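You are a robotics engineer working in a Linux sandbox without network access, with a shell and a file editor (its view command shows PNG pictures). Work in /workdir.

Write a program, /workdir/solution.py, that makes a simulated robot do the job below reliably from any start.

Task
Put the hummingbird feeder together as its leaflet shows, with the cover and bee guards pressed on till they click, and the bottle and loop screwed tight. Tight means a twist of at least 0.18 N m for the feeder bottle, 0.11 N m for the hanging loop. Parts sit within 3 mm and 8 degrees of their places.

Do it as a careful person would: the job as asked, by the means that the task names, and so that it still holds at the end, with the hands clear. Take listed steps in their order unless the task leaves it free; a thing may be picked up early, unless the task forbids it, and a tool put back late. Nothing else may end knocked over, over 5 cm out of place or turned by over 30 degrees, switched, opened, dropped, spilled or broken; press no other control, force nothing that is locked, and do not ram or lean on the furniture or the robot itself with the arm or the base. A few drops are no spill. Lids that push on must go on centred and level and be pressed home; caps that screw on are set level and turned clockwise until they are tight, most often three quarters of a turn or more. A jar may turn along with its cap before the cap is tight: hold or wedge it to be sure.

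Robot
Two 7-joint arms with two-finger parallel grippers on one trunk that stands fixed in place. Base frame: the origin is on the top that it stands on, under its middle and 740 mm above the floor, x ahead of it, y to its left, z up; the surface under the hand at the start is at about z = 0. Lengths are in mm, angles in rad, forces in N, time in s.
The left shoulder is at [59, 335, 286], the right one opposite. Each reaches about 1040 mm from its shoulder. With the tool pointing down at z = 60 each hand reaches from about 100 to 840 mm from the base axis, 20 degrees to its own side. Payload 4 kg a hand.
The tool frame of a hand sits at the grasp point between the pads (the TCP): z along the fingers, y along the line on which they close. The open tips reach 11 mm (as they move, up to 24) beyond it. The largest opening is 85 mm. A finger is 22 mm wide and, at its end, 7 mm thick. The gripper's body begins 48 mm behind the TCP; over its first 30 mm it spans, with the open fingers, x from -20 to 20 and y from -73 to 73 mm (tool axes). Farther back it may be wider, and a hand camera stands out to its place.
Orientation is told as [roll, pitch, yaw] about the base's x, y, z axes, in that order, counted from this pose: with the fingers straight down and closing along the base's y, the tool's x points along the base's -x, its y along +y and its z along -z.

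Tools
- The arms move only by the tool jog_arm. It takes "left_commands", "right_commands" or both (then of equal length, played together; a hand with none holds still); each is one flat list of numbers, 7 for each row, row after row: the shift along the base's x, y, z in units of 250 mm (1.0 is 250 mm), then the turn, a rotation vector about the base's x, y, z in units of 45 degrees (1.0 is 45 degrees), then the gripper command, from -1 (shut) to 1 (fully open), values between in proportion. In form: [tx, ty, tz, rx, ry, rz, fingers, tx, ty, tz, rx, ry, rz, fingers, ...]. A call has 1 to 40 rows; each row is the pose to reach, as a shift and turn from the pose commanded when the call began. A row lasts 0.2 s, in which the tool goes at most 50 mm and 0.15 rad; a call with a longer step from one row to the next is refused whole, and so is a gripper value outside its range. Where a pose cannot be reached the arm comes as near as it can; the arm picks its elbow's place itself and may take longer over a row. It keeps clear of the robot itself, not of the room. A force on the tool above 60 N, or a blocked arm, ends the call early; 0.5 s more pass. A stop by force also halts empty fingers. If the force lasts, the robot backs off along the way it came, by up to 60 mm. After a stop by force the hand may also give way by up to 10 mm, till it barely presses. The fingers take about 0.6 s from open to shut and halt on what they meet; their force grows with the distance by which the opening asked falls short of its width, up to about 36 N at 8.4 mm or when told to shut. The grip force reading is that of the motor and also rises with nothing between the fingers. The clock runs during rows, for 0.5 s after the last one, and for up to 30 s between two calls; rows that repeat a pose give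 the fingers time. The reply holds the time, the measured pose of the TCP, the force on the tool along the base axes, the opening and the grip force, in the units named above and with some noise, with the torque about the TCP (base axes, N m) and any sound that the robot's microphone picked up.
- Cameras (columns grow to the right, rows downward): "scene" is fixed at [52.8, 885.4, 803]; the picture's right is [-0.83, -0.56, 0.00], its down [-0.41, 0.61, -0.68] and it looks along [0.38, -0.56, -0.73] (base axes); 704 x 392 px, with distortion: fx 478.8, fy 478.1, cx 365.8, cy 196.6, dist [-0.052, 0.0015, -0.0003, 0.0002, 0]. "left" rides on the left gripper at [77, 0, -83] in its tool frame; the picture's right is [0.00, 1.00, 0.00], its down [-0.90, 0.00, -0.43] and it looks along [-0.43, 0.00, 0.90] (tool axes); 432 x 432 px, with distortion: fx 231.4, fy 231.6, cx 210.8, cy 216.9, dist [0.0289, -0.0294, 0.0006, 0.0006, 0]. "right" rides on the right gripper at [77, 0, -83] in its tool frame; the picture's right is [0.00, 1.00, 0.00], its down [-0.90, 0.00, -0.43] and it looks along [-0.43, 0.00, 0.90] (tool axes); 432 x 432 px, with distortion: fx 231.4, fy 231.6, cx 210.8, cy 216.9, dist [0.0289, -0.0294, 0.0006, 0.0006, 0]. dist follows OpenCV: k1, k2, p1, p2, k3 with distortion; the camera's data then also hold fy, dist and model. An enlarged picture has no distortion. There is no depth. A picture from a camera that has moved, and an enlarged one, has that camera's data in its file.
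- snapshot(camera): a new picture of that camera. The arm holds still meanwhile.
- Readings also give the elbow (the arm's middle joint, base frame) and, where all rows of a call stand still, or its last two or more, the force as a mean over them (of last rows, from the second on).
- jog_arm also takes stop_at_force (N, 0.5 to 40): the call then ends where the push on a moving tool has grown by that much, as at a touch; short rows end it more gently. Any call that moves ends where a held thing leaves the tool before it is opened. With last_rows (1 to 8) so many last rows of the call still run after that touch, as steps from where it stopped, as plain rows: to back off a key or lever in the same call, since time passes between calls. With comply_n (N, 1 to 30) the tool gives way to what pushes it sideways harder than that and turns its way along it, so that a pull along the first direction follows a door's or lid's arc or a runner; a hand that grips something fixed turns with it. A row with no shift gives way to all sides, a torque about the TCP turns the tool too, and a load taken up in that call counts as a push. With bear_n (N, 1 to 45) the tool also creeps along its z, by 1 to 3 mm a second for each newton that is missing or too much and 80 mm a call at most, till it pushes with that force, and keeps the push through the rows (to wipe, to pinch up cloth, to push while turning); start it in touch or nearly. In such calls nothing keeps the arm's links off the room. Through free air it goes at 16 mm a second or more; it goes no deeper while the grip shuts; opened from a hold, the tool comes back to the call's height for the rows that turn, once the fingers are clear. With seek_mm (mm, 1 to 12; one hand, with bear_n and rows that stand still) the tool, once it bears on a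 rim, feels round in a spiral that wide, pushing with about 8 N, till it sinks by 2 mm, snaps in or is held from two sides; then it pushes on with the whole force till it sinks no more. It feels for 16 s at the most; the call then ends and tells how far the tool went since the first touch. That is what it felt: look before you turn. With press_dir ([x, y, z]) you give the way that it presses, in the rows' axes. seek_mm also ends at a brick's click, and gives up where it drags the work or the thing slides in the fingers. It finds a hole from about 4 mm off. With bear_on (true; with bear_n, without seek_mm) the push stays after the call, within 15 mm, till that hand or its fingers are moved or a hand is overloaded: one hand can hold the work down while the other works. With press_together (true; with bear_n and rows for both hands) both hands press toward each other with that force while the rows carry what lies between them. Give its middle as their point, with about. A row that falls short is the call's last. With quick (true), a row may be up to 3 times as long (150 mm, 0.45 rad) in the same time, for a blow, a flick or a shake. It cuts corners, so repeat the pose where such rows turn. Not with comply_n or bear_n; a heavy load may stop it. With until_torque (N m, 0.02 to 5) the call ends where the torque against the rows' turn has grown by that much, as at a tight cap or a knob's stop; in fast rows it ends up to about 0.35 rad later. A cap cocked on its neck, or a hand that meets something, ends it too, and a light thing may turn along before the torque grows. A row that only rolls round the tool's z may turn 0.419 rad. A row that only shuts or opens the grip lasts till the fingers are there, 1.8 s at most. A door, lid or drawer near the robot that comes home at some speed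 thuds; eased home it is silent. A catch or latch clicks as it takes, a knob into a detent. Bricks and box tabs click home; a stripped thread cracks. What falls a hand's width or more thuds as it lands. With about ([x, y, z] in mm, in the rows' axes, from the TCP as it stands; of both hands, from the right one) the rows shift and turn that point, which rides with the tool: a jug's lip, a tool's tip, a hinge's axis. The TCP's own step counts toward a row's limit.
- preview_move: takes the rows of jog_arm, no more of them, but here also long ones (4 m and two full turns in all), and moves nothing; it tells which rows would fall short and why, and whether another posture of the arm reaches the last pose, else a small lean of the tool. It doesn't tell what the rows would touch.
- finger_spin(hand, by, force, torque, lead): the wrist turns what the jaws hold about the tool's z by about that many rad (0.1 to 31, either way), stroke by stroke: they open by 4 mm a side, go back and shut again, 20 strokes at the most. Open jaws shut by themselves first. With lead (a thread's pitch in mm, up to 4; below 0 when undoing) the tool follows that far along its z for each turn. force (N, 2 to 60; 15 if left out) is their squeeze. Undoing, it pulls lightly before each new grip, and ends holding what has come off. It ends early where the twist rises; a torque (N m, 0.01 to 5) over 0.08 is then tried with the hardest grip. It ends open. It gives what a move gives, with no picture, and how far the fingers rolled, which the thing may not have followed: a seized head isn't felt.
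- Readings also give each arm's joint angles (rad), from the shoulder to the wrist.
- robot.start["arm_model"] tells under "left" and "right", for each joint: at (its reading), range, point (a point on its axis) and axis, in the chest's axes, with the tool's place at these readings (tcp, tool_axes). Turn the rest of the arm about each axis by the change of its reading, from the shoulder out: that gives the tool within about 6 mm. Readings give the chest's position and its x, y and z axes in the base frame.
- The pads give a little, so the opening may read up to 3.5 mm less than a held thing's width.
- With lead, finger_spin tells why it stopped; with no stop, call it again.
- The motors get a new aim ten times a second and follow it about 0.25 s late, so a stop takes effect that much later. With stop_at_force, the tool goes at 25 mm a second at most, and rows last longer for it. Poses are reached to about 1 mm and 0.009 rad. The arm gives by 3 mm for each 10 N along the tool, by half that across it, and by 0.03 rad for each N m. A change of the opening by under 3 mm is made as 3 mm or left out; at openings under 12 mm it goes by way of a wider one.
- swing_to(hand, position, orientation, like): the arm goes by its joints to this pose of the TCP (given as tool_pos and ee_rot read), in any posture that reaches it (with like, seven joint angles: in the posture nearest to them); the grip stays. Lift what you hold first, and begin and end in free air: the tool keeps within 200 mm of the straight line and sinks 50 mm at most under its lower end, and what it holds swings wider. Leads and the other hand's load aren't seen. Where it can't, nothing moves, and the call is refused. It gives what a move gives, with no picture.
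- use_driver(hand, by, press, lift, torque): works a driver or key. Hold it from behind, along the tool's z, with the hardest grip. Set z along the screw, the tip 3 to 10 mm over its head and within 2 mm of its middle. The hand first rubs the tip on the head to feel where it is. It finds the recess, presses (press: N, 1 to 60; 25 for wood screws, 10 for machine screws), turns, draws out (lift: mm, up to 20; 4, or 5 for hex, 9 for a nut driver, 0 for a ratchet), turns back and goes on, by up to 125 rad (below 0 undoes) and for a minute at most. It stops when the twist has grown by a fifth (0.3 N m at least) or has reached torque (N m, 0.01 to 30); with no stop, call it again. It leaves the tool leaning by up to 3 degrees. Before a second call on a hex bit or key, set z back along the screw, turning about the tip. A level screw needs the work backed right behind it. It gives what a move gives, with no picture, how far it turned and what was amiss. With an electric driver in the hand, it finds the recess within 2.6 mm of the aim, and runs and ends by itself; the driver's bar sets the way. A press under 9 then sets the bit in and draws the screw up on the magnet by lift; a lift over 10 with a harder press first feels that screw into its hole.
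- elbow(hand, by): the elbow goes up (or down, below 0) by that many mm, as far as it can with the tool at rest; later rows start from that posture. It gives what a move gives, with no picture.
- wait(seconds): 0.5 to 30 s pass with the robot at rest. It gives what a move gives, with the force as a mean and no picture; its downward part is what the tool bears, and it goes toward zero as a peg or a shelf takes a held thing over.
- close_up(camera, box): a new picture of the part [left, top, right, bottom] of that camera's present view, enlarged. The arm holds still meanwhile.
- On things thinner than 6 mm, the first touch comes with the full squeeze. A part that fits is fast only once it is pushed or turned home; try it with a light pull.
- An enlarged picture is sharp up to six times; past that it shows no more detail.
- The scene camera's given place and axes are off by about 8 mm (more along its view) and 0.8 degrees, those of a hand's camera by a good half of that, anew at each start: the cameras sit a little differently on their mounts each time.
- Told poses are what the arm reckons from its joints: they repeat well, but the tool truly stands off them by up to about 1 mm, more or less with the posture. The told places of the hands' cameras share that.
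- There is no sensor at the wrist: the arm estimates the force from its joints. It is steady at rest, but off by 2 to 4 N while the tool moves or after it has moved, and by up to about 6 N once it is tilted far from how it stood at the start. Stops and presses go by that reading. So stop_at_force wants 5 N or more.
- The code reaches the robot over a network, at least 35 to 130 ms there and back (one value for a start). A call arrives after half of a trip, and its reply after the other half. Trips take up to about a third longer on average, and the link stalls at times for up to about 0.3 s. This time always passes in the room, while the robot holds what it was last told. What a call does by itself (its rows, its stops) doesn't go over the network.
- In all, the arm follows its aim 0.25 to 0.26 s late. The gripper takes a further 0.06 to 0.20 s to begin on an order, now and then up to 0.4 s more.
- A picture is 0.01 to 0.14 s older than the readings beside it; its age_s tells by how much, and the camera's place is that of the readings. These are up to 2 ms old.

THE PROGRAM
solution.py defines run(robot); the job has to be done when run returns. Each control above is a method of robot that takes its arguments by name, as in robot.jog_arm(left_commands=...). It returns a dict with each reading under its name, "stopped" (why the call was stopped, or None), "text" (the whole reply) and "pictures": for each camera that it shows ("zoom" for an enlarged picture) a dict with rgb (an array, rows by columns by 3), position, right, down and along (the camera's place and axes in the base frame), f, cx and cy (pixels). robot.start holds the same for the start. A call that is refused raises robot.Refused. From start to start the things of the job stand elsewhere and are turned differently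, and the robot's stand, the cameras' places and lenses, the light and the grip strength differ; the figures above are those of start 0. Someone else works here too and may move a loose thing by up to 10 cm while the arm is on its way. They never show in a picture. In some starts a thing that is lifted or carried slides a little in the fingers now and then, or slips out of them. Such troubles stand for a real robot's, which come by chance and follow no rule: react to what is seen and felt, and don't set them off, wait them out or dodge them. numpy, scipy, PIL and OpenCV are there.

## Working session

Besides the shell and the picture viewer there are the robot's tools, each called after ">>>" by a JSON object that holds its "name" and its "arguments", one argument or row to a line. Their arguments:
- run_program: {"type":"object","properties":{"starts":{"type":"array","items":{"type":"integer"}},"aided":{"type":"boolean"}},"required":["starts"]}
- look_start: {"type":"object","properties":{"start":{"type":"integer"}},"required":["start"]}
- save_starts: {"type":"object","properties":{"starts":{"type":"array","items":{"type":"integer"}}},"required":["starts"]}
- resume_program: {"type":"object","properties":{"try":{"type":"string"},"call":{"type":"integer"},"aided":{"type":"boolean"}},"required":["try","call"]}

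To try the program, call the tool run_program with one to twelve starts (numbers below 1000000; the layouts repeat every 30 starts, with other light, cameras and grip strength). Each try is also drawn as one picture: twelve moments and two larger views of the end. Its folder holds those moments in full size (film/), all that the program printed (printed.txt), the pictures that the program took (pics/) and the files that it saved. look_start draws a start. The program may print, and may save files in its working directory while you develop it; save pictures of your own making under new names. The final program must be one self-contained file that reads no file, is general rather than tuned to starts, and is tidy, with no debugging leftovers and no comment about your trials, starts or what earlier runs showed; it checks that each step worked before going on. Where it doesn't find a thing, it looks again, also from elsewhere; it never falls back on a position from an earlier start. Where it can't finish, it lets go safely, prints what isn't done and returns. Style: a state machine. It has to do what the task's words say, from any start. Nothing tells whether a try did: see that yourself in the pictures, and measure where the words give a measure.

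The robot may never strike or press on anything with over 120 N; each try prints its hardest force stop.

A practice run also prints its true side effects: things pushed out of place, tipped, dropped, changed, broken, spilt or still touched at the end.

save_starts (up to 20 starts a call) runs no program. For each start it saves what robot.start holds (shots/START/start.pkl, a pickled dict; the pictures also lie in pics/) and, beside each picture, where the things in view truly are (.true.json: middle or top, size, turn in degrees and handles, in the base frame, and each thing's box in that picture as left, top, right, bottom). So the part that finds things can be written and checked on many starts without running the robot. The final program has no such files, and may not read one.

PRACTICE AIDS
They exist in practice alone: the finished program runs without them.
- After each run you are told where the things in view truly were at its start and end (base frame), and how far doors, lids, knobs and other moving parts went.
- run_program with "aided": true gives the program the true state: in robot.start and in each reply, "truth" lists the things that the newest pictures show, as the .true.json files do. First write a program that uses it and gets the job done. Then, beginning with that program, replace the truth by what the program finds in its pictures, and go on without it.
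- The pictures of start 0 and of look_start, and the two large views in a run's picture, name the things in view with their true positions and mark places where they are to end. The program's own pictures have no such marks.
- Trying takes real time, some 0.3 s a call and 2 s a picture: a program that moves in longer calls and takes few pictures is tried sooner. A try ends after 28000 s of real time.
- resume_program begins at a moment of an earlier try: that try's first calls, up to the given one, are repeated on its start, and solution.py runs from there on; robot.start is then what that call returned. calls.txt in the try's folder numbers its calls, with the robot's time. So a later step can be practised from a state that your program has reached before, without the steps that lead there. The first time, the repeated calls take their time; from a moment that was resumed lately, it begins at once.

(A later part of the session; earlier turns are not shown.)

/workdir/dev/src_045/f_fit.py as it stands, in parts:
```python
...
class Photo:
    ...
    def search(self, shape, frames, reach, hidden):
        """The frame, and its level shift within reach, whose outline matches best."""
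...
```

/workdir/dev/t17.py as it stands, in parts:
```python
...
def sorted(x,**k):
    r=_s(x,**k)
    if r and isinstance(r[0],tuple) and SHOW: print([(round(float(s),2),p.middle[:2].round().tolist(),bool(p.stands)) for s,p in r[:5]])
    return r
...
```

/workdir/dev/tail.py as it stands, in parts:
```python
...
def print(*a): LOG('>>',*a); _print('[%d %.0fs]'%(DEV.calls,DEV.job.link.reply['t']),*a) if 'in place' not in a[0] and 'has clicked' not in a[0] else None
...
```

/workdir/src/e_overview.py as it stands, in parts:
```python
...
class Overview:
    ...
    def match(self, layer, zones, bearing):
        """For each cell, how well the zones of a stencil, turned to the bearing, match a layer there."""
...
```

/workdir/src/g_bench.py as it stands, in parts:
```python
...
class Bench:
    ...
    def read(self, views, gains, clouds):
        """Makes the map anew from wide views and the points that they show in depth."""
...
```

>>> {"name": "run_program", "arguments": {
  "starts": [4,16,29,20,2,5,6,7,9,10],
  "aided": true
}}

```text
start 4: the program ran to its end; ended at 880 s after 600 calls; force stops 0; side effects: none; picture: runs/046_start4/film.png
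truly, at the start (base frame, mm): feeder basin middle [317.0, 371.0, 12.0], turned -143.0 degrees; perch ring middle [214.0, 157.0, 12.0], turned 163.0 degrees; feeder flower middle [445.0, 462.0, 5.0], turned -158.0 degrees; feeder flower middle [365.0, 480.0, 5.0], turned 88.0 degrees; feeder flower middle [147.0, 429.0, 5.0], turned 174.0 degrees; feeder flower middle [426.0, 108.0, 5.0], turned 93.0 degrees; ant moat middle [462.0, 299.0, 11.0], turned -78.0 degrees; feeder cover middle [172.0, 567.0, 17.0], turned 32.0 degrees; bee guard middle [197.0, 353.0, 7.0], turned 86.0 degrees; bee guard middle [495.0, 204.0, 7.0], turned 149.0 degrees; bee guard middle [386.0, 185.0, 7.0], turned 37.0 degrees; bee guard middle [470.0, 142.0, 7.0], turned 63.0 degrees; feeder bottle middle [425.0, 597.0, 28.0], turned -175.0 degrees; hanging loop middle [342.0, 155.0, 10.0], turned -178.0 degrees; feeder leaflet middle [627.0, 447.0, 133.0], turned -93.0 degrees; sealing ring middle [385.0, -20.0, 5.0], turned -90.0 degrees
truly, at the end (base frame, mm): feeder basin middle [389.0, 381.0, 12.0], turned 11.0 degrees; perch ring middle [389.0, 382.0, 26.0], turned 28.0 degrees; feeder flower middle [355.0, 360.0, 33.0], turned -7.0 degrees; feeder flower middle [424.0, 402.0, 33.0], turned -152.0 degrees; feeder flower middle [368.0, 416.0, 33.0], turned -116.0 degrees; feeder flower middle [411.0, 346.0, 33.0], turned -87.0 degrees; ant moat middle [390.0, 382.0, 160.0], turned -157.0 degrees; feeder cover middle [389.0, 381.0, 34.0], turned 121.0 degrees; bee guard middle [369.0, 417.0, 42.0], turned -150.0 degrees; bee guard middle [425.0, 402.0, 42.0], turned -109.0 degrees; bee guard middle [410.0, 346.0, 42.0], turned -171.0 degrees; bee guard middle [354.0, 361.0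, 42.0], turned -116.0 degrees; feeder bottle middle [389.0, 381.0, 110.0], turned -79.0 degrees; hanging loop middle [389.0, 381.0, 192.0], turned -158.0 degrees; feeder leaflet middle [627.0, 447.0, 133.0], turned -93.0 degrees
truly, parts that move: spinner crank turns from 0 (shut) to 360 (open) degrees: 0 at the start, 0 to 0 on the way, 0 at the end
[446 609s] the bottle is tight at 0.34 N m
[589 863s] the hanging loop is tight at 0.26 N m
[600 880s] the feeder is put together

start 16: the program ran to its end; ended at 1010 s after 652 calls; force stops 0; side effects: none; picture: runs/046_start16/film.png
truly, at the start (base frame, mm): feeder basin middle [220.0, 91.0, 12.0], turned -77.0 degrees; perch ring middle [157.0, -85.0, 12.0], turned -90.0 degrees; feeder flower middle [329.0, -170.0, 5.0], turned 63.0 degrees; feeder flower middle [313.0, 190.0, 5.0], turned 90.0 degrees; feeder flower middle [300.0, -54.0, 5.0], turned -132.0 degrees; feeder flower middle [440.0, -250.0, 5.0], turned -163.0 degrees; ant moat middle [394.0, 132.0, 11.0], turned -98.0 degrees; feeder cover middle [239.0, 314.0, 17.0], turned 102.0 degrees; bee guard middle [332.0, 130.0, 7.0], turned 59.0 degrees; bee guard middle [322.0, 21.0, 7.0], turned 7.0 degrees; bee guard middle [360.0, -124.0, 7.0], turned -98.0 degrees; bee guard middle [386.0, -181.0, 7.0], turned 99.0 degrees; feeder bottle middle [410.0, 361.0, 28.0], turned -99.0 degrees; hanging loop middle [58.0, 95.0, 10.0], turned 88.0 degrees; feeder leaflet middle [577.0, 178.0, 133.0], turned -91.0 degrees; lid middle [720.0, -220.0, 354.0], turned 170.0 degrees
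truly, at the end (base frame, mm): perch ring middle [300.0, 77.0, 26.0], turned 143.0 degrees; feeder flower middle [266.0, 100.0, 33.0], turned -18.0 degrees; feeder flower middle [322.0, 110.0, 33.0], turned -126.0 degrees; feeder flower middle [276.0, 44.0, 33.0], turned 42.0 degrees; feeder flower middle [333.0, 54.0, 33.0], turned 27.0 degrees; ant moat middle [299.0, 76.0, 160.0], turned 158.0 degrees; feeder cover middle [299.0, 77.0, 34.0], turned -125.0 degrees; bee guard middle [266.0, 100.0, 42.0], turned -126.0 degrees; bee guard middle [333.0, 53.0, 42.0], turned 178.0 degrees; bee guard middle [323.0, 110.0, 42.0], turned 1.0 degrees; bee guard middle [276.0, 43.0, 42.0], turned -85.0 degrees; feeder bottle middle [299.0, 77.0, 110.0], turned 76.0 degrees; hanging loop middle [299.0, 77.0, 192.0], turned 154.0 degrees; feeder leaflet middle [577.0, 178.0, 133.0], turned -91.0 degrees; topping cup middle [310.0, -645.0, 17.0], turned -90.0 degrees; fountain base middle [248.0, -520.0, 44.0], turned -90.0 degrees
truly, parts that move: spinner crank turns from 0 (shut) to 360 (open) degrees: 0 at the start, 0 to 0 on the way, 0 at the end
[464 670s] the bottle is tight at 0.35 N m
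[478 690s] fetch: the ant moat is not where it was
[641 993s] the hanging loop is tight at 0.27 N m
[652 1010s] the feeder is put together

start 29: the program ran to its end; ended at 1001 s after 666 calls; force stops 0; side effects: none; picture: runs/046_start29/film.png
truly, at the start (base frame, mm): feeder basin middle [233.0, 216.0, 12.0], turned -89.0 degrees; perch ring middle [204.0, 61.0, 12.0], turned -84.0 degrees; feeder flower middle [362.0, 45.0, 5.0], turned -93.0 degrees; feeder flower middle [461.0, 56.0, 5.0], turned -167.0 degrees; feeder flower middle [347.0, 139.0, 5.0], turned -106.0 degrees; ant moat middle [413.0, 364.0, 11.0], turned 145.0 degrees; feeder cover middle [195.0, 348.0, 17.0], turned -91.0 degrees; bee guard middle [337.0, 302.0, 7.0], turned -109.0 degrees; bee guard middle [292.0, 347.0, 7.0], turned 165.0 degrees; bee guard middle [279.0, -76.0, 7.0], turned 32.0 degrees; bee guard middle [321.0, 211.0, 7.0], turned -74.0 degrees; feeder bottle middle [348.0, 501.0, 28.0], turned 107.0 degrees; hanging loop middle [222.0, 477.0, 10.0], turned -164.0 degrees; feeder leaflet middle [584.0, 310.0, 133.0], turned -90.0 degrees; lid middle [720.0, -120.0, 354.0], turned 170.0 degrees; sealing ring middle [335.0, -170.0, 5.0], turned -90.0 degrees
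truly, at the end (base frame, mm): feeder basin middle [340.0, 151.0, 12.0], turned 4.0 degrees; perch ring middle [341.0, 151.0, 26.0], turned 44.0 degrees; feeder flower middle [370.0, 122.0, 33.0], turned -46.0 degrees; feeder flower middle [311.0, 179.0, 33.0], turned -90.0 degrees; feeder flower middle [311.0, 122.0, 33.0], turned 144.0 degrees; feeder flower middle [369.0, 180.0, 33.0], turned -105.0 degrees; ant moat middle [340.0, 151.0, 160.0], turned -66.0 degrees; feeder cover middle [340.0, 151.0, 34.0], turned -45.0 degrees; bee guard middle [369.0, 180.0, 42.0], turned -46.0 degrees; bee guard middle [311.0, 180.0, 42.0], turned -42.0 degrees; bee guard middle [369.0, 122.0, 42.0], turned 155.0 degrees; bee guard middle [311.0, 122.0, 42.0], turned 16.0 degrees; feeder bottle middle [340.0, 151.0, 110.0], turned 0.0 degrees; hanging loop middle [340.0, 151.0, 192.0], turned 90.0 degrees; feeder leaflet middle [584.0, 310.0, 133.0], turned -90.0 degrees; topping cup middle [310.0, -545.0, 17.0], turned -90.0 degrees
truly, parts that move: spinner crank turns from 0 (shut) to 360 (open) degrees: 0 at the start, 0 to 0 on the way, 0 at the end
[486 669s] the bottle is tight at 0.44 N m
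[654 981s] the hanging loop is tight at 0.26 N m
[666 1001s] the feeder is put together

start 20: the program ran to its end; ended at 1484 s after 881 calls; force stops 0; side effects: none; picture: runs/046_start20/film.png
truly, at the start (base frame, mm): feeder basin middle [268.0, 171.0, 12.0], turned -70.0 degrees; perch ring middle [253.0, 2.0, 12.0], turned -84.0 degrees; feeder flower middle [175.0, -142.0, 5.0], turned 175.0 degrees; feeder flower middle [102.0, 98.0, 5.0], turned -90.0 degrees; feeder flower middle [416.0, 88.0, 5.0], turned -129.0 degrees; feeder flower middle [395.0, -96.0, 5.0], turned -28.0 degrees; ant moat middle [420.0, 280.0, 11.0], turned -20.0 degrees; feeder cover middle [200.0, 396.0, 17.0], turned -122.0 degrees; bee guard middle [462.0, -159.0, 7.0], turned -6.0 degrees; bee guard middle [163.0, 118.0, 7.0], turned 174.0 degrees; bee guard middle [366.0, 51.0, 7.0], turned -113.0 degrees; bee guard middle [443.0, 221.0, 7.0], turned 78.0 degrees; feeder bottle middle [409.0, 412.0, 28.0], turned 118.0 degrees; hanging loop middle [448.0, -23.0, 10.0], turned 19.0 degrees; feeder leaflet middle [584.0, 260.0, 133.0], turned -90.0 degrees; sealing ring middle [335.0, -220.0, 5.0], turned -90.0 degrees
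truly, at the end (base frame, mm): feeder basin middle [343.0, 152.0, 12.0], turned -114.0 degrees; perch ring middle [344.0, 153.0, 26.0], turned -139.0 degrees; feeder flower middle [312.0, 124.0, 33.0], turned 171.0 degrees; feeder flower middle [315.0, 182.0, 33.0], turned -126.0 degrees; feeder flower middle [371.0, 121.0, 33.0], turned -132.0 degrees; feeder flower middle [374.0, 180.0, 33.0], turned 30.0 degrees; ant moat middle [343.0, 152.0, 160.0], turned 35.0 degrees; feeder cover middle [343.0, 152.0, 34.0], turned 132.0 degrees; bee guard middle [316.0, 182.0, 42.0], turned -38.0 degrees; bee guard middle [371.0, 122.0, 42.0], turned -128.0 degrees; bee guard middle [313.0, 125.0, 42.0], turned -161.0 degrees; bee guard middle [374.0, 179.0, 42.0], turned 105.0 degrees; feeder bottle middle [343.0, 152.0, 110.0], turned -132.0 degrees; hanging loop middle [343.0, 152.0, 192.0], turned 172.0 degrees; feeder leaflet middle [589.0, 261.0, 133.0], turned -89.0 degrees; topping cup middle [310.0, -595.0, 17.0], turned -90.0 degrees
truly, parts that move: spinner crank turns from 0 (shut) to 360 (open) degrees: 0 at the start, 0 to 0 on the way, 0 at the end
[445 638s] the bottle is tight at 0.33 N m
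[488 713s] fetch: the hanging loop has slipped out of the fingers
[555 848s] fetch: the hanging loop has slipped out of the fingers
[607 944s] fetch: the hanging loop has slipped out of the fingers
[650 1018s] fetch: the left hand finds no clear pose within reach
[653 1026s] fetch: the left hand finds no clear pose within reach
[694 1108s] fetch: the left hand finds no clear pose within reach
[697 1118s] fetch: the left hand finds no clear pose within reach
[738 1200s] fetch: the left hand finds no clear pose within reach
[870 1466s] the hanging loop is tight at 0.26 N m
[881 1484s] the feeder is put together

start 2: the program ran to its end; ended at 916 s after 615 calls; force stops 0; side effects: none; picture: runs/046_start2/film.png
truly, at the start (base frame, mm): feeder basin middle [284.0, 186.0, 12.0], turned -97.0 degrees; perch ring middle [194.0, -33.0, 12.0], turned -90.0 degrees; feeder flower middle [358.0, 337.0, 5.0], turned 18.0 degrees; feeder flower middle [476.0, -23.0, 5.0], turned 132.0 degrees; feeder flower middle [184.0, 225.0, 5.0], turned 88.0 degrees; feeder flower middle [442.0, -116.0, 5.0], turned 60.0 degrees; ant moat middle [394.0, 202.0, 11.0], turned 162.0 degrees; feeder cover middle [215.0, 354.0, 17.0], turned -153.0 degrees; bee guard middle [338.0, -107.0, 7.0], turned -94.0 degrees; bee guard middle [464.0, 321.0, 7.0], turned 158.0 degrees; bee guard middle [538.0, -24.0, 7.0], turned 177.0 degrees; bee guard middle [445.0, -222.0, 7.0], turned 35.0 degrees; feeder bottle middle [398.0, 416.0, 28.0], turned 3.0 degrees; hanging loop middle [383.0, 39.0, 10.0], turned -147.0 degrees; feeder leaflet middle [634.0, 260.0, 133.0], turned -90.0 degrees; salad oil bottle middle [770.0, -170.0, 259.0], turned 170.0 degrees
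truly, at the end (base frame, mm): feeder basin middle [391.0, 162.0, 12.0], turned 143.0 degrees; perch ring middle [391.0, 162.0, 26.0], turned -138.0 degrees; feeder flower middle [420.0, 132.0, 33.0], turned -88.0 degrees; feeder flower middle [421.0, 192.0, 33.0], turned 25.0 degrees; feeder flower middle [362.0, 134.0, 33.0], turned -12.0 degrees; feeder flower middle [363.0, 193.0, 33.0], turned 45.0 degrees; ant moat middle [391.0, 163.0, 160.0], turned 156.0 degrees; feeder cover middle [391.0, 162.0, 34.0], turned 44.0 degrees; bee guard middle [421.0, 191.0, 42.0], turned 84.0 degrees; bee guard middle [363.0, 192.0, 42.0], turned 5.0 degrees; bee guard middle [419.0, 133.0, 42.0], turned 41.0 degrees; bee guard middle [361.0, 134.0, 42.0], turned -101.0 degrees; feeder bottle middle [391.0, 162.0, 110.0], turned 155.0 degrees; hanging loop middle [391.0, 162.0, 192.0], turned -98.0 degrees; feeder leaflet middle [634.0, 260.0, 133.0], turned -90.0 degrees; topping cup middle [360.0, -595.0, 17.0], turned -90.0 degrees
truly, parts that move: spinner crank turns from 0 (shut) to 360 (open) degrees: 0 at the start, 0 to 0 on the way, 0 at the end
[431 588s] the bottle is tight at 0.38 N m
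[603 897s] the hanging loop is tight at 0.25 N m
[615 916s] the feeder is put together

start 5: the program ran to its end; ended at 948 s after 624 calls; force stops 0; side effects: none; picture: runs/046_start5/film.png
truly, at the start (base frame, mm): feeder basin middle [295.0, 261.0, 12.0], turned -78.0 degrees; perch ring middle [247.0, 73.0, 12.0], turned -97.0 degrees; feeder flower middle [459.0, -31.0, 5.0], turned 158.0 degrees; feeder flower middle [259.0, 381.0, 5.0], turned 153.0 degrees; feeder flower middle [536.0, 74.0, 5.0], turned 146.0 degrees; feeder flower middle [459.0, 234.0, 5.0], turned 133.0 degrees; ant moat middle [411.0, 344.0, 11.0], turned -114.0 degrees; feeder cover middle [158.0, 469.0, 17.0], turned 3.0 degrees; bee guard middle [389.0, 438.0, 7.0], turned 140.0 degrees; bee guard middle [148.0, 310.0, 7.0], turned -53.0 degrees; bee guard middle [466.0, 19.0, 7.0], turned -82.0 degrees; bee guard middle [226.0, -38.0, 7.0], turned -174.0 degrees; feeder bottle middle [477.0, 476.0, 28.0], turned 100.0 degrees; hanging loop middle [488.0, 138.0, 10.0], turned 119.0 degrees; sealing ring middle [385.0, -120.0, 5.0], turned -90.0 degrees; feeder leaflet middle [635.0, 348.0, 133.0], turned -91.0 degrees
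truly, at the end (base frame, mm): feeder basin middle [388.0, 172.0, 12.0], turned -61.0 degrees; perch ring middle [389.0, 172.0, 26.0], turned -46.0 degrees; feeder flower middle [417.0, 143.0, 33.0], turned -157.0 degrees; feeder flower middle [416.0, 202.0, 33.0], turned -177.0 degrees; feeder flower middle [359.0, 201.0, 33.0], turned -94.0 degrees; feeder flower middle [359.0, 144.0, 33.0], turned 138.0 degrees; ant moat middle [388.0, 172.0, 160.0], turned -27.0 degrees; feeder cover middle [388.0, 172.0, 34.0], turned -45.0 degrees; bee guard middle [359.0, 202.0, 42.0], turned 125.0 degrees; bee guard middle [417.0, 143.0, 42.0], turned -82.0 degrees; bee guard middle [417.0, 201.0, 42.0], turned -32.0 degrees; bee guard middle [359.0, 144.0, 42.0], turned -100.0 degrees; feeder bottle middle [388.0, 172.0, 110.0], turned 127.0 degrees; hanging loop middle [388.0, 172.0, 192.0], turned 26.0 degrees; feeder leaflet middle [635.0, 348.0, 133.0], turned -91.0 degrees; sealing ring middle [385.0, -120.0, 5.0], turned -90.0 degrees
truly, parts that move: spinner crank turns from 0 (shut) to 360 (open) degrees: 0 at the start, 0 to 0 on the way, 0 at the end
[451 628s] the bottle is tight at 0.40 N m
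[612 928s] the hanging loop is tight at 0.24 N m
[624 948s] the feeder is put together

start 6: the program ran to its end; ended at 912 s after 616 calls; force stops 0; side effects: none; picture: runs/046_start6/film.png
truly, at the start (base frame, mm): feeder basin middle [319.0, 373.0, 12.0], turned -75.0 degrees; perch ring middle [205.0, 182.0, 12.0], turned 172.0 degrees; feeder flower middle [213.0, 349.0, 5.0], turned 130.0 degrees; feeder flower middle [433.0, 85.0, 5.0], turned -34.0 degrees; feeder flower middle [470.0, 182.0, 5.0], turned -127.0 degrees; feeder flower middle [634.0, 196.0, 5.0], turned 179.0 degrees; ant moat middle [440.0, 265.0, 11.0], turned -123.0 degrees; feeder cover middle [143.0, 476.0, 17.0], turned 98.0 degrees; bee guard middle [315.0, 548.0, 7.0], turned -19.0 degrees; bee guard middle [442.0, 330.0, 7.0], turned -10.0 degrees; bee guard middle [385.0, 61.0, 7.0], turned 52.0 degrees; bee guard middle [417.0, 137.0, 7.0], turned 17.0 degrees; feeder bottle middle [425.0, 582.0, 28.0], turned -79.0 degrees; hanging loop middle [455.0, 448.0, 10.0], turned 102.0 degrees; feeder leaflet middle [631.0, 456.0, 133.0], turned -91.0 degrees; sealing ring middle [385.0, -20.0, 5.0], turned -90.0 degrees
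truly, at the end (base frame, mm): feeder basin middle [376.0, 170.0, 12.0], turned -180.0 degrees; perch ring middle [376.0, 169.0, 26.0], turned 136.0 degrees; feeder flower middle [346.0, 200.0, 33.0], turned 82.0 degrees; feeder flower middle [346.0, 140.0, 33.0], turned -108.0 degrees; feeder flower middle [404.0, 141.0, 33.0], turned -171.0 degrees; feeder flower middle [404.0, 200.0, 33.0], turned 150.0 degrees; ant moat middle [376.0, 170.0, 160.0], turned -125.0 degrees; feeder cover middle [376.0, 170.0, 34.0], turned -45.0 degrees; bee guard middle [405.0, 141.0, 42.0], turned -150.0 degrees; bee guard middle [346.0, 199.0, 42.0], turned 170.0 degrees; bee guard middle [404.0, 199.0, 42.0], turned 8.0 degrees; bee guard middle [347.0, 141.0, 42.0], turned -43.0 degrees; feeder bottle middle [376.0, 170.0, 110.0], turned 37.0 degrees; hanging loop middle [376.0, 170.0, 192.0], turned -75.0 degrees; sealing ring middle [385.0, -20.0, 5.0], turned -90.0 degrees; fountain bowl middle [265.0, -85.0, 14.0], turned -90.0 degrees
truly, parts that move: spinner crank turns from 0 (shut) to 360 (open) degrees: 0 at the start, 0 to 0 on the way, 0 at the end
[443 603s] the bottle is tight at 0.38 N m
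[604 892s] the hanging loop is tight at 0.26 N m
[616 912s] the feeder is put together

start 7: the program ran to its end; ended at 1017 s after 678 calls; force stops 0; side effects: none; picture: runs/046_start7/film.png
truly, at the start (base frame, mm): feeder basin middle [335.0, 245.0, 12.0], turned -59.0 degrees; perch ring middle [208.0, 26.0, 12.0], turned -31.0 degrees; feeder flower middle [483.0, 110.0, 5.0], turned 58.0 degrees; feeder flower middle [369.0, 410.0, 5.0], turned -95.0 degrees; feeder flower middle [527.0, -73.0, 5.0], turned -176.0 degrees; feeder flower middle [474.0, 42.0, 5.0], turned -36.0 degrees; ant moat middle [466.0, 374.0, 11.0], turned 75.0 degrees; feeder cover middle [193.0, 453.0, 17.0], turned 49.0 degrees; bee guard middle [185.0, 169.0, 7.0], turned -94.0 degrees; bee guard middle [498.0, 443.0, 7.0], turned 20.0 degrees; bee guard middle [539.0, 103.0, 7.0], turned -147.0 degrees; bee guard middle [539.0, 6.0, 7.0], turned -71.0 degrees; feeder bottle middle [398.0, 518.0, 28.0], turned -41.0 degrees; hanging loop middle [487.0, 266.0, 10.0], turned 105.0 degrees; feeder leaflet middle [634.0, 360.0, 133.0], turned -90.0 degrees; sealing ring middle [385.0, -120.0, 5.0], turned -90.0 degrees
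truly, at the end (base frame, mm): feeder basin middle [391.0, 147.0, 12.0], turned -108.0 degrees; perch ring middle [391.0, 146.0, 26.0], turned -53.0 degrees; feeder flower middle [417.0, 115.0, 33.0], turned 37.0 degrees; feeder flower middle [423.0, 172.0, 33.0], turned -88.0 degrees; feeder flower middle [358.0, 121.0, 33.0], turned 165.0 degrees; feeder flower middle [365.0, 179.0, 33.0], turned -57.0 degrees; ant moat middle [391.0, 147.0, 160.0], turned 125.0 degrees; feeder cover middle [391.0, 147.0, 34.0], turned -52.0 degrees; bee guard middle [416.0, 115.0, 42.0], turned -96.0 degrees; bee guard middle [423.0, 172.0, 42.0], turned 10.0 degrees; bee guard middle [358.0, 122.0, 42.0], turned 161.0 degrees; bee guard middle [366.0, 179.0, 42.0], turned -107.0 degrees; feeder bottle middle [391.0, 147.0, 110.0], turned 52.0 degrees; hanging loop middle [391.0, 147.0, 192.0], turned -8.0 degrees; feeder leaflet middle [634.0, 360.0, 133.0], turned -90.0 degrees; sealing ring middle [385.0, -120.0, 5.0], turned -90.0 degrees
truly, parts that move: spinner crank turns from 0 (shut) to 360 (open) degrees: 0 at the start, 0 to 0 on the way, 0 at the end
[391 497s] fetch: the bottle is not where it was
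[503 703s] the bottle is tight at 0.40 N m
[666 997s] the hanging loop is tight at 0.27 N m
[678 1017s] the feeder is put together

start 9: the program ran to its end; ended at 1012 s after 649 calls; force stops 0; side effects: none; picture: runs/046_start9/film.png
truly, at the start (base frame, mm): feeder basin middle [236.0, 313.0, 12.0], turned -117.0 degrees; perch ring middle [182.0, 116.0, 12.0], turned -137.0 degrees; feeder flower middle [471.0, 58.0, 5.0], turned 162.0 degrees; feeder flower middle [443.0, 2.0, 5.0], turned 106.0 degrees; feeder flower middle [382.0, 251.0, 5.0], turned 96.0 degrees; feeder flower middle [342.0, 158.0, 5.0], turned -61.0 degrees; ant moat middle [418.0, 440.0, 11.0], turned -114.0 degrees; feeder cover middle [131.0, 507.0, 17.0], turned 79.0 degrees; bee guard middle [399.0, 97.0, 7.0], turned 120.0 degrees; bee guard middle [350.0, 403.0, 7.0], turned 121.0 degrees; bee guard middle [371.0, -10.0, 7.0], turned -134.0 degrees; bee guard middle [336.0, 88.0, 7.0], turned -58.0 degrees; feeder bottle middle [304.0, 507.0, 28.0], turned 153.0 degrees; hanging loop middle [328.0, 592.0, 10.0], turned 94.0 degrees; sealing ring middle [335.0, -70.0, 5.0], turned -90.0 degrees; feeder leaflet middle [584.0, 410.0, 133.0], turned -90.0 degrees
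truly, at the end (base frame, mm): perch ring middle [375.0, 188.0, 26.0], turned 103.0 degrees; feeder flower middle [364.0, 227.0, 33.0], turned -60.0 degrees; feeder flower middle [386.0, 147.0, 33.0], turned -44.0 degrees; feeder flower middle [335.0, 176.0, 33.0], turned -68.0 degrees; feeder flower middle [414.0, 199.0, 33.0], turned 132.0 degrees; ant moat middle [375.0, 188.0, 160.0], turned -176.0 degrees; feeder cover middle [375.0, 188.0, 34.0], turned -165.0 degrees; bee guard middle [335.0, 177.0, 42.0], turned 15.0 degrees; bee guard middle [386.0, 148.0, 42.0], turned 22.0 degrees; bee guard middle [415.0, 198.0, 42.0], turned 91.0 degrees; bee guard middle [364.0, 227.0, 42.0], turned 152.0 degrees; feeder bottle middle [375.0, 188.0, 110.0], turned 126.0 degrees; hanging loop middle [375.0, 188.0, 192.0], turned 71.0 degrees; feeder leaflet middle [584.0, 410.0, 133.0], turned -90.0 degrees; sealing ring middle [335.0, -70.0, 5.0], turned -90.0 degrees; lid middle [720.0, -20.0, 354.0], turned 170.0 degrees
truly, parts that move: spinner crank turns from 0 (shut) to 360 (open) degrees: 0 at the start, 0 to 0 on the way, 0 at the end
[192 277s] fetch: the fingers did not get a good hold of the perch ring
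[195 279s] fetch: the perch ring is not where it was
[494 716s] the bottle is tight at 0.43 N m
[637 991s] the hanging loop is tight at 0.26 N m
[649 1012s] the feeder is put together

start 10: the program ran to its end; ended at 896 s after 592 calls; force stops 0; side effects: none; picture: runs/046_start10/film.png
truly, at the start (base frame, mm): feeder basin middle [153.0, 158.0, 12.0], turned 39.0 degrees; perch ring middle [206.0, -44.0, 12.0], turned -26.0 degrees; feeder flower middle [476.0, -36.0, 5.0], turned -21.0 degrees; feeder flower middle [496.0, -136.0, 5.0], turned -152.0 degrees; feeder flower middle [298.0, 96.0, 5.0], turned 179.0 degrees; feeder flower middle [347.0, -150.0, 5.0], turned -104.0 degrees; ant moat middle [416.0, 386.0, 11.0], turned -92.0 degrees; feeder cover middle [274.0, 334.0, 17.0], turned 67.0 degrees; bee guard middle [397.0, 307.0, 7.0], turned 168.0 degrees; bee guard middle [366.0, 110.0, 7.0], turned -36.0 degrees; bee guard middle [476.0, 245.0, 7.0], turned -24.0 degrees; bee guard middle [569.0, -121.0, 7.0], turned 2.0 degrees; feeder bottle middle [338.0, 171.0, 28.0], turned 4.0 degrees; hanging loop middle [377.0, 1.0, 10.0], turned 90.0 degrees; feeder leaflet middle [622.0, 216.0, 133.0], turned -89.0 degrees; sealing ring middle [385.0, -220.0, 5.0], turned -90.0 degrees
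truly, at the end (base frame, mm): feeder basin middle [414.0, 303.0, 12.0], turned -24.0 degrees; perch ring middle [414.0, 304.0, 26.0], turned -67.0 degrees; feeder flower middle [377.0, 284.0, 33.0], turned -100.0 degrees; feeder flower middle [397.0, 341.0, 33.0], turned 40.0 degrees; feeder flower middle [451.0, 322.0, 33.0], turned 99.0 degrees; feeder flower middle [431.0, 266.0, 33.0], turned 177.0 degrees; ant moat middle [414.0, 303.0, 160.0], turned -129.0 degrees; feeder cover middle [414.0, 303.0, 34.0], turned -64.0 degrees; bee guard middle [377.0, 285.0, 42.0], turned 44.0 degrees; bee guard middle [397.0, 340.0, 42.0], turned 169.0 degrees; bee guard middle [451.0, 321.0, 42.0], turned -133.0 degrees; bee guard middle [432.0, 266.0, 42.0], turned -91.0 degrees; feeder bottle middle [414.0, 303.0, 110.0], turned 167.0 degrees; hanging loop middle [414.0, 303.0, 192.0], turned -83.0 degrees; feeder leaflet middle [622.0, 216.0, 133.0], turned -89.0 degrees; topping cup middle [360.0, -595.0, 17.0], turned -90.0 degrees
truly, parts that move: spinner crank turns from 0 (shut) to 360 (open) degrees: 0 at the start, 0 to 0 on the way, 0 at the end
[433 613s] the bottle is tight at 0.37 N m
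[580 876s] the hanging loop is tight at 0.27 N m
[592 896s] the feeder is put together
```

```bash
cd /workdir && n=$(grep -n "the ant moat is in place" runs/046_start20/log.txt | head -1 | cut -d: -f1); sed -n "$n,\$p" runs/046_start20/log.txt | grep -v "g 8[45]\.[0-9] J\|   fit \|== CHOOSE\|== RECOVER" | head -110 | cut -c1-185
```

```text
>> the ant moat is in place
== FETCH hanging loop real 1433
  #478 t688 l jog 10  [444.7, -22.6, 105.7] F [0.7, -1.4, 0.8] g 60.8 J [ 0.8  0.7  0.1  1.5 -0.1  0.9 -2.3]
   reached left [444. -22. 106.] twist -0.83 lean -0 cost 16.0
   located hanging loop [446.8 -23.   10. ] yaw -71 up 0.0 T [448.0, -23.0, 10.0] d=[1.2 0.  0. ] yaw 19.0 tilt 90 z [0.0, 20.0]
  #481 t694 l jog 24  [459.4, -58.4, 84.1] F [-0.1, -0.3, -0.1] g 43.7 J [ 0.8  1.2 -0.4  0.6  0.6  1.8  0.2]
   reached left [448.4 -27.9  28.2] twist -3.64 lean -30 cost 0.6
  #482 t695 l jog 2  [455.7, -48.0, 64.8] F [1.0, -1.1, -0.2] g 43.7 J [ 0.7  1.2 -0.5  0.7  0.6  1.8  0.2]
  #483 t699 l jog 15 st8 [449.3, -28.2, 27.6] F [0.9, -2.0, 0.5] g 43.7 J [ 0.7  1.2 -0.5  0.9  0.6  1.7  0.1]
  #484 t700 l jog 3  [449.3, -28.4, 27.8] F [1.0, -2.0, 0.6] g 27.7 J [ 0.7  1.2 -0.5  0.9  0.6  1.7  0.1]
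  #486 t709 l jog 35  [427.9, -18.2, 76.4] F [0.4, -0.4, -0.9] g 27.7 J [ 1.4  1.2  0.4  1.1  0.5  1.5 -2.3]
   reached left [427.  -17.5  29.4] twist -1.33 lean 60 cost 0.4
  #487 t710 l jog 2  [427.8, -17.4, 48.4] F [1.5, -0.4, -1.5] g 0.0 J [ 1.4  1.3  0.4  1.1  0.4  1.5 -2.3] stopped in row 2 (left hand): the held thing left the tool; the commanded pose
  #488 t713 l jog 14 st6 [427.8, -17.8, 21.6] F [1.2, -1.3, -0.6] g 0.0 J [ 1.4  1.3  0.4  1.1  0.4  1.5 -2.4]
     foot [436.   -1.9  -4.6]
>> fetch: the hanging loop has slipped out of the fingers
  #489 t714 l jog 2  [427.8, -18.0, 22.1] F [1.2, -1.4, -0.7] g 0.0 J [ 1.4  1.3  0.4  1.1  0.4  1.5 -2.4]
  #490 t716 l jog 3  [427.8, -18.0, 22.0] F [1.2, -1.2, -0.7] g 14.1 J [ 1.4  1.3  0.4  1.1  0.4  1.5 -2.4]
  #491 t717 l jog 3  [427.7, -17.5, 92.2] F [1.6, -2.4, -1.0] g 14.1 J [ 1.4  1.2  0.4  1.1  0.5  1.5 -2.3]
== SURVEY hanging loop real 1471
   map hanging loop [428.  36.  10.] lying 96
== FETCH hanging loop real 1548
  #531 t789 l jog 30  [428.5, 35.3, 105.9] F [0.5, -0.8, -0.4] g 60.0 J [ 0.5  0.6 -0.2  1.7  0.2  0.8 -0.3]
   reached left [428.  36. 106.] twist -2.99 lean -0 cost 16.0
   located hanging loop [429.3  37.6   8.3] yaw 92 up -0.3 T [431.0, 38.0, 8.0] d=[ 1.7  0.4 -0.3] yaw 178.0 tilt 105 z [-10.0, 26.0]
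  #534 t796 l jog 11  [430.6, 23.5, 89.7] F [1.4, -1.4, 0.0] g 32.7 J [ 0.4  0.7 -0.5  1.7  0.4  0.9  0.5]
   reached left [429.9  23.7  26. ] twist -3.98 lean -0 cost 4.0
  #535 t797 l jog 2  [430.5, 23.6, 68.0] F [0.0, -0.9, -0.9] g 32.7 J [ 0.4  0.7 -0.4  1.7  0.4  0.8  0.5]
  #536 t801 l jog 15 st8 [430.8, 23.4, 25.4] F [-0.3, -1.3, 1.5] g 32.7 J [ 0.4  0.8 -0.4  1.7  0.5  0.7  0.4]
  #537 t803 l jog 3  [431.3, 23.7, 25.9] F [0.0, -1.3, 1.1] g 19.8 J [ 0.4  0.8 -0.4  1.7  0.5  0.7  0.5]
  #539 t809 l jog 23  [411.0, 25.9, 76.0] F [1.0, -0.5, -0.3] g 19.4 J [ 0.9  0.7  0.3  1.8 -0.3  0.8 -1.6]
   reached left [410.3  26.1  29. ] twist -1.34 lean 0 cost 0.3
  #540 t810 l jog 2  [410.6, 25.3, 48.2] F [1.2, 0.0, -0.6] g 19.4 J [ 0.9  0.7  0.3  1.8 -0.3  0.7 -1.6]
  #541 t813 l jog 14 st6 [411.5, 26.1, 25.5] F [-0.6, -0.3, 0.7] g 19.4 J [ 0.9  0.8  0.2  1.8 -0.3  0.6 -1.5] STOP14
     foot [413.9  32.2  13.7]
  #542 t814 l jog 2  [411.7, 25.9, 25.5] F [-0.4, -0.6, 0.1] g 19.4 J [ 0.9  0.8  0.2  1.8 -0.3  0.6 -1.5]
  #543 t816 l jog 3  [411.7, 25.9, 25.5] F [-0.3, -0.8, -0.2] g 43.7 J [ 0.9  0.8  0.2  1.8 -0.3  0.6 -1.5]
  #544 t817 l jog 3  [411.2, 25.7, 70.6] F [-0.1, -0.8, 0.1] g 43.7 J [ 0.9  0.7  0.3  1.8 -0.3  0.7 -1.6]
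== FETCH hanging loop real 1620
  #546 t818 l jog 4  [405.2, 14.0, 104.4] F [-0.1, 0.4, -0.9] g 59.7 J [ 0.9  0.6  0.3  1.7 -0.2  0.8 -1.6]
   reached left [404.5  14.3 104.3] twist -1.35 lean -0 cost 16.0
   located hanging loop [407.2   9.8   8.3] yaw -127 up -0.3 T [408.0, 9.0, 8.0] d=[ 0.8 -0.8 -0.3] yaw -34.0 tilt 105 z [-10.0, 26.0]
  #549 t831 l jog 27  [374.9, -34.3, 72.0] F [-0.2, -1.0, 0.1] g 43.7 J [ 1.1  1.  -0.3  1.4  0.8  1.4  0.5]
   reached left [401.7   2.5  26.6] twist -4.59 lean -45 cost 0.0
  #550 t832 l jog 2  [384.5, -21.1, 56.0] F [0.0, -2.0, -0.6] g 43.7 J [ 1.1  1.  -0.3  1.4  0.8  1.4  0.5]
  #551 t835 l jog 14 st8 [402.5, 2.1, 26.6] F [1.6, -2.7, -0.8] g 43.7 J [ 1.   1.1 -0.2  1.5  0.9  1.3  0.5]
  #552 t837 l jog 3  [402.7, 2.2, 27.4] F [2.0, -2.3, 1.9] g 25.5 J [ 1.   1.1 -0.2  1.5  0.9  1.3  0.5]
  #554 t846 l jog 40  [409.3, 10.4, 74.9] F [0.9, -0.3, -1.9] g 6.5 J [ 1.4  1.   0.6  1.5  0.1  1.1 -2.1]
  #555 t848 l jog 4  [409.7, 11.7, 74.1] F [0.5, -1.7, -1.7] g 6.5 J [ 1.5  1.2  0.7  1.3  0.2  1.4 -2.2]
>> fetch: the hanging loop has slipped out of the fingers
  #556 t849 l jog 2  [409.7, 11.7, 73.9] F [0.5, -1.8, -1.6] g 6.5 J [ 1.5  1.2  0.7  1.3  0.2  1.4 -2.2]
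  #557 t850 l jog 3  [409.7, 11.6, 73.9] F [0.4, -1.7, -1.5] g 20.9 J [ 1.5  1.2  0.7  1.3  0.2  1.4 -2.2]
  #558 t852 l jog 3  [409.9, 11.4, 143.9] F [-0.1, -2.0, -2.2] g 20.9 J [ 1.6  1.1  0.7  1.3  0.3  1.4 -2.1]
== SURVEY hanging loop real 1670
   map hanging loop [426.  98.  10.] lying 72
== FETCH hanging loop real 1746
  #599 t925 l jog 25  [427.5, 98.3, 105.6] F [-0.9, -0.7, -0.7] g 60.4 J [ 0.3  0.6 -0.3  1.8  0.3  0.8 -0.3]
   reached left [426.  98. 106.] twist -3.10 lean -0 cost 16.0
   located hanging loop [427.9  99.6   8.3] yaw 75 up -0.3 T [430.0, 99.0, 8.0] d=[ 2.1 -0.6 -0.3] yaw -20.0 tilt 105 z [-10.0, 26.0]
  #602 t935 l jog 4  [434.0, 96.7, 87.9] F [0.3, -0.5, -0.4] g 55.1 J [ 0.3  0.6 -0.3  1.8  0.3  0.7 -0.3]
   reached left [433.1  96.6  23.9] twist -3.11 lean -0 cost 9.4
  #603 t936 l jog 2  [433.2, 96.4, 65.4] F [0.3, -0.1, 0.9] g 55.1 J [ 0.3  0.7 -0.3  1.8  0.3  0.7 -0.3]
  #604 t939 l jog 14 st8 [434.3, 96.6, 23.6] F [0.5, -1.6, 0.3] g 55.1 J [ 0.4  0.7 -0.3  1.9  0.3  0.6 -0.3]
  #605 t941 l jog 3  [434.3, 96.1, 24.5] F [-0.5, -0.7, -0.7] g 42.9 J [ 0.4  0.7 -0.3  1.9  0.3  0.6 -0.3]
  #607 t944 l jog 12  [378.4, 35.3, 74.4] F [0.5, 0.1, -0.9] g 0.0 J [ 0.5  0.7 -0.4  1.9  0.4  0.7 -0.1] stopped in row 7 (left hand): the held thing left the tool; the commanded pose 
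>> fetch: the hanging loop has slipped out of the fingers
  #608 t945 l jog 2  [378.4, 35.3, 74.4] F [0.8, 0.3, -1.0] g 0.0 J [ 0.5  0.7 -0.4  1.9  0.4  0.7 -0.1]
  #609 t946 l jog 3  [378.4, 35.3, 74.4] F [0.8, 0.3, -0.9] g 14.1 J [ 0.5  0.7 -0.4  1.9  0.4  0.7 -0.1]
  #610 t948 l jog 3  [378.3, 35.9, 144.6] F [0.3, -0.1, -1.2] g 14.1 J [ 0.4  0.5 -0.5  1.8  0.3  0.9 -0.1]
== SURVEY hanging loop real 1789
   map hanging loop [472. 134.  10.] lying 120
== FETCH hanging loop real 1847
  #649 t1018 l jog 26  [473.0, 134.5, 105.4] F [1.2, -0.7, -0.5] g 60.0 J [ 0.5  0.6  0.2  1.8 -0.1  0.8  0.2]
   reached left [472. 134. 106.] twist -3.22 lean -0 cost 16.0
   located hanging loop [471.6 132.6   9.8] yaw -57 up -0.1 T [473.0, 132.0, 10.0] d=[ 1.4 -0.6  0.2] yaw -148.0 tilt 90 z [-7.0, 26.0]
>> fetch: the left hand finds no clear pose within reach
== FETCH hanging loop real 1872
  #652 t1026 l jog 2  [472.8, 132.8, 105.7] F [0.9, -0.8, -0.8] g 60.0 J [ 0.5  0.6  0.2  1.8 -0.1  0.8  0.2]
   reached left [471.6 132.6 105.8] twist -3.22 lean -0 cost 16.0
   located hanging loop [471.4 132.8   9.8] yaw -57 up -0.1 T [473.0, 132.0, 10.0] d=[ 1.6 -0.8  0.2] yaw -148.0 tilt 90 z [-7.0, 26.0]
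>> fetch: the left hand finds no clear pose within reach
== SURVEY hanging loop real 1887
   map hanging loop [472. 134.  10.] lying 108
== FETCH hanging loop real 1953
  #693 t1108 l jog 27  [472.5, 133.7, 105.1] F [0.7, -0.2, 0.2] g 60.0 J [ 0.6  0.6  0.2  1.8 -0.1  0.8  0.2]
   reached left [472. 134. 106.] twist -3.22 lean -0 cost 16.0
   located hanging loop [471.6 132.6   9.8] yaw -57 up -0.1 T [473.0, 132.0, 10.0] d=[ 1.4 -0.6  0.2] yaw -148.0 tilt 90 z [-7.0, 26.0]
>> fetch: the left hand finds no clear pose within reach
== FETCH hanging loop real 1981
  #696 t1118 l jog 2  [472.2, 132.9, 105.7] F [0.6, 0.6, -0.3] g 60.0 J [ 0.6  0.6  0.2  1.8 -0.1  0.8  0.2]
   reached left [471.6 132.6 105.8] twist -3.22 lean -0 cost 16.0
   located hanging loop [471.4 132.3   9.8] yaw -57 up -0.1 T [473.0, 132.0, 10.0] d=[ 1.6 -0.3  0.2] yaw -148.0 tilt 90 z [-7.0, 26.0]
>> fetch: the left hand finds no clear pose within reach
== SURVEY hanging loop real 1996
   map hanging loop [472. 134.  10.] lying 108
== FETCH hanging loop real 2065
  #737 t1200 l jog 25  [473.3, 133.8, 105.2] F [-0.1, -1.9, -1.4] g 60.0 J [ 0.5  0.6  0.1  1.8 -0.1  0.8  0.2]
   reached left [472. 134. 106.] twist -3.22 lean -0 cost 16.0
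   located hanging loop [471.5 132.7   9.8] yaw -57 up -0.1 T [473.0, 132.0, 10.0] d=[ 1.5 -0.7  0.2] yaw -148.0 tilt 90 z [-7.0, 26.0]
>> fetch: the left hand finds no clear pose within reach
== FETCH hanging loop real 2093
  #740 t1210 l jog 2  [472.4, 132.7, 105.6] F [0.1, -1.8, -1.1] g 60.0 J [ 0.5  0.6  0.1  1.8 -0.1  0.8  0.2]
   reached left [471.5 132.7 105.8] twist -3.22 lean -0 cost 16.0
   located hanging loop [471.4 132.7   9.8] yaw -57 up -0.1 T [473.0, 132.0, 10.0] d=[ 1.6 -0.7  0.2] yaw -148.0 tilt 90 z [-7.0, 26.0]
  #743 t1221 l jog 10  [441.9, 122.4, 87.6] F [-0.4, -0.3, 0.5] g 54.7 J [ 1.1  0.6  0.6  2.1 -0.1  0.4 -0.8]
   reached left [460.  129.   26.2] twist -2.36 lean 18 cost 9.7
  #744 t1222 l jog 2  [448.4, 124.5, 65.6] F [0.3, -0.6, 0.3] g 54.7 J [ 1.1  0.6  0.5  2.1 -0.2  0.3 -0.8]
  #745 t1226 l jog 14 st8 [460.8, 128.6, 26.1] F [1.3, -1.3, -0.3] g 54.7 J [ 1.   0.7  0.5  2.1 -0.2  0.2 -0.8]
  #746 t1228 l jog 3  [461.5, 127.9, 30.9] F [-0.7, 0.1, 8.0] g 17.5 J [ 1.   0.7  0.5  2.1 -0.2  0.2 -0.8]
  #748 t1232 l jog 12  [395.8, 21.9, 76.6] F [1.1, -1.3, -0.8] g 17.5 J [ 0.7  0.5 -0.   2.1  0.1  0.2 -0.1]
```

```bash
cd /workdir && cat > dev/t48.py <<'E'
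import re,glob,collections
rows=[]
for f in sorted(glob.glob('/workdir/runs/0[34][0-9]_*/log.txt')):
    if int(f.split('/')[3][:3])<36: continue
    L=open(f).read().split('\n'); i=0
    blocks=[]
    for l in L:
        if l.startswith('== '): blocks.append([l])
        elif blocks: blocks[-1].append(l)
    for b in blocks:
        if re.match('== (FETCH|CLEAR_WAY) hanging loop',b[0]):
            loc=[l for l in b if 'located' in l]
            if not loc: continue
            up=float(re.search(r'up (\S+)',loc[-1]).group(1))
            k=next((k for k,l in enumerate(b) if ' st8 ' in l),None)
            if k is None or up>0.7: continue
            rc=[l for l in b[:k] if 'reached' in l][-1]
            g=[float(re.search(r' g (\S+)',l).group(1)) for l in b[k+1:] if ' g ' in l]
            tr=[l for l in b if l.startswith('>>')]
            rows.append((f.split('/')[3][:12],up,re.search(r'lean (\S+) cost (\S+)',rc).groups(),g[:4],tr[0][10:45] if tr else ''))
ok=[r for r in rows if not r[4]]
print(len(rows),len(ok)); print(collections.Counter((r[1],round(r[3][0]),round(r[3][1]),abs(int(r[2][0]))//10*10) for r in ok))
for r in rows:
    if r[4]: print(r)
E
python3 dev/t48.py
```

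```text
83 71
Counter({(-0.3, 20, 20, 40): 14, (0.0, 28, 28, 30): 11, (0.0, 20, 20, 0): 7, (0.0, 28, 28, 40): 6, (0.0, 28, 28, 0): 6, (0.0, 20, 20, 10): 3, (-0.1, 20, 20, 40): 2, (-0.1, 20, 20, 30): 2, (-0.3, 27, 27, 0): 2, (-0.1, 20, 20, 0): 2, (-0.1, 18, 18, 10): 2, (-0.3, 27, 27, 40): 1, (-0.1, 18, 18, 40): 1, (-0.3, 28, 28, 40): 1, (-0.1, 27, 27, 30): 1, (-0.1, 39, 39, 10): 1, (0.0, 42, 42, 10): 1, (-0.3, 18, 18, 10): 1, (0.0, 28, 28, 10): 1, (-0.3, 20, 20, 0): 1, (-0.3, 25, 25, 40): 1, (0.0, 28, 28, 60): 1, (0.0, 26, 26, 40): 1, (-0.3, 20, 19, 0): 1, (0.0, 20, 20, 40): 1})
('038_start2', -0.3, ('-45', '0.0'), [6.0, 44.0, 44.0], 'the fingers did not get a good hold')
('038_start5', -0.3, ('-45', '0.0'), [6.1, 44.1, 44.1], 'the fingers did not get a good hold')
('038_start5', -0.3, ('-45', '0.0'), [6.1, 44.1, 44.1], 'the fingers did not get a good hold')
('038_start6', -0.3, ('-45', '0.0'), [27.6, 27.6, 27.6, 27.6], 'the hanging loop has slipped out of')
('038_start6', -0.3, ('-45', '0.0'), [6.1, 44.1, 44.1], 'the fingers did not get a good hold')
('038_start7', -0.3, ('-45', '0.0'), [6.1, 44.1, 44.1], 'the fingers did not get a good hold')
('038_start7', 0.0, ('-45', '0.0'), [0.0, 44.5, 44.5], 'the fingers did not get a good hold')
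('039_start8', -0.1, ('-45', '0.0'), [6.0, 0.0], 'the hanging loop has slipped out of')
('044_start20', -0.3, ('-45', '0.0'), [25.8, 6.1], 'the hanging loop has slipped out of')
('046_start20', 0.0, ('-30', '0.6'), [27.7, 27.7, 0.0, 0.0], 'the hanging loop has slipped out of')
('046_start20', -0.3, ('-45', '0.0'), [25.5, 6.5, 6.5], 'the hanging loop has slipped out of')
('046_start20', -0.3, ('-0', '9.4'), [42.9, 0.0], 'the hanging loop has slipped out of')
```

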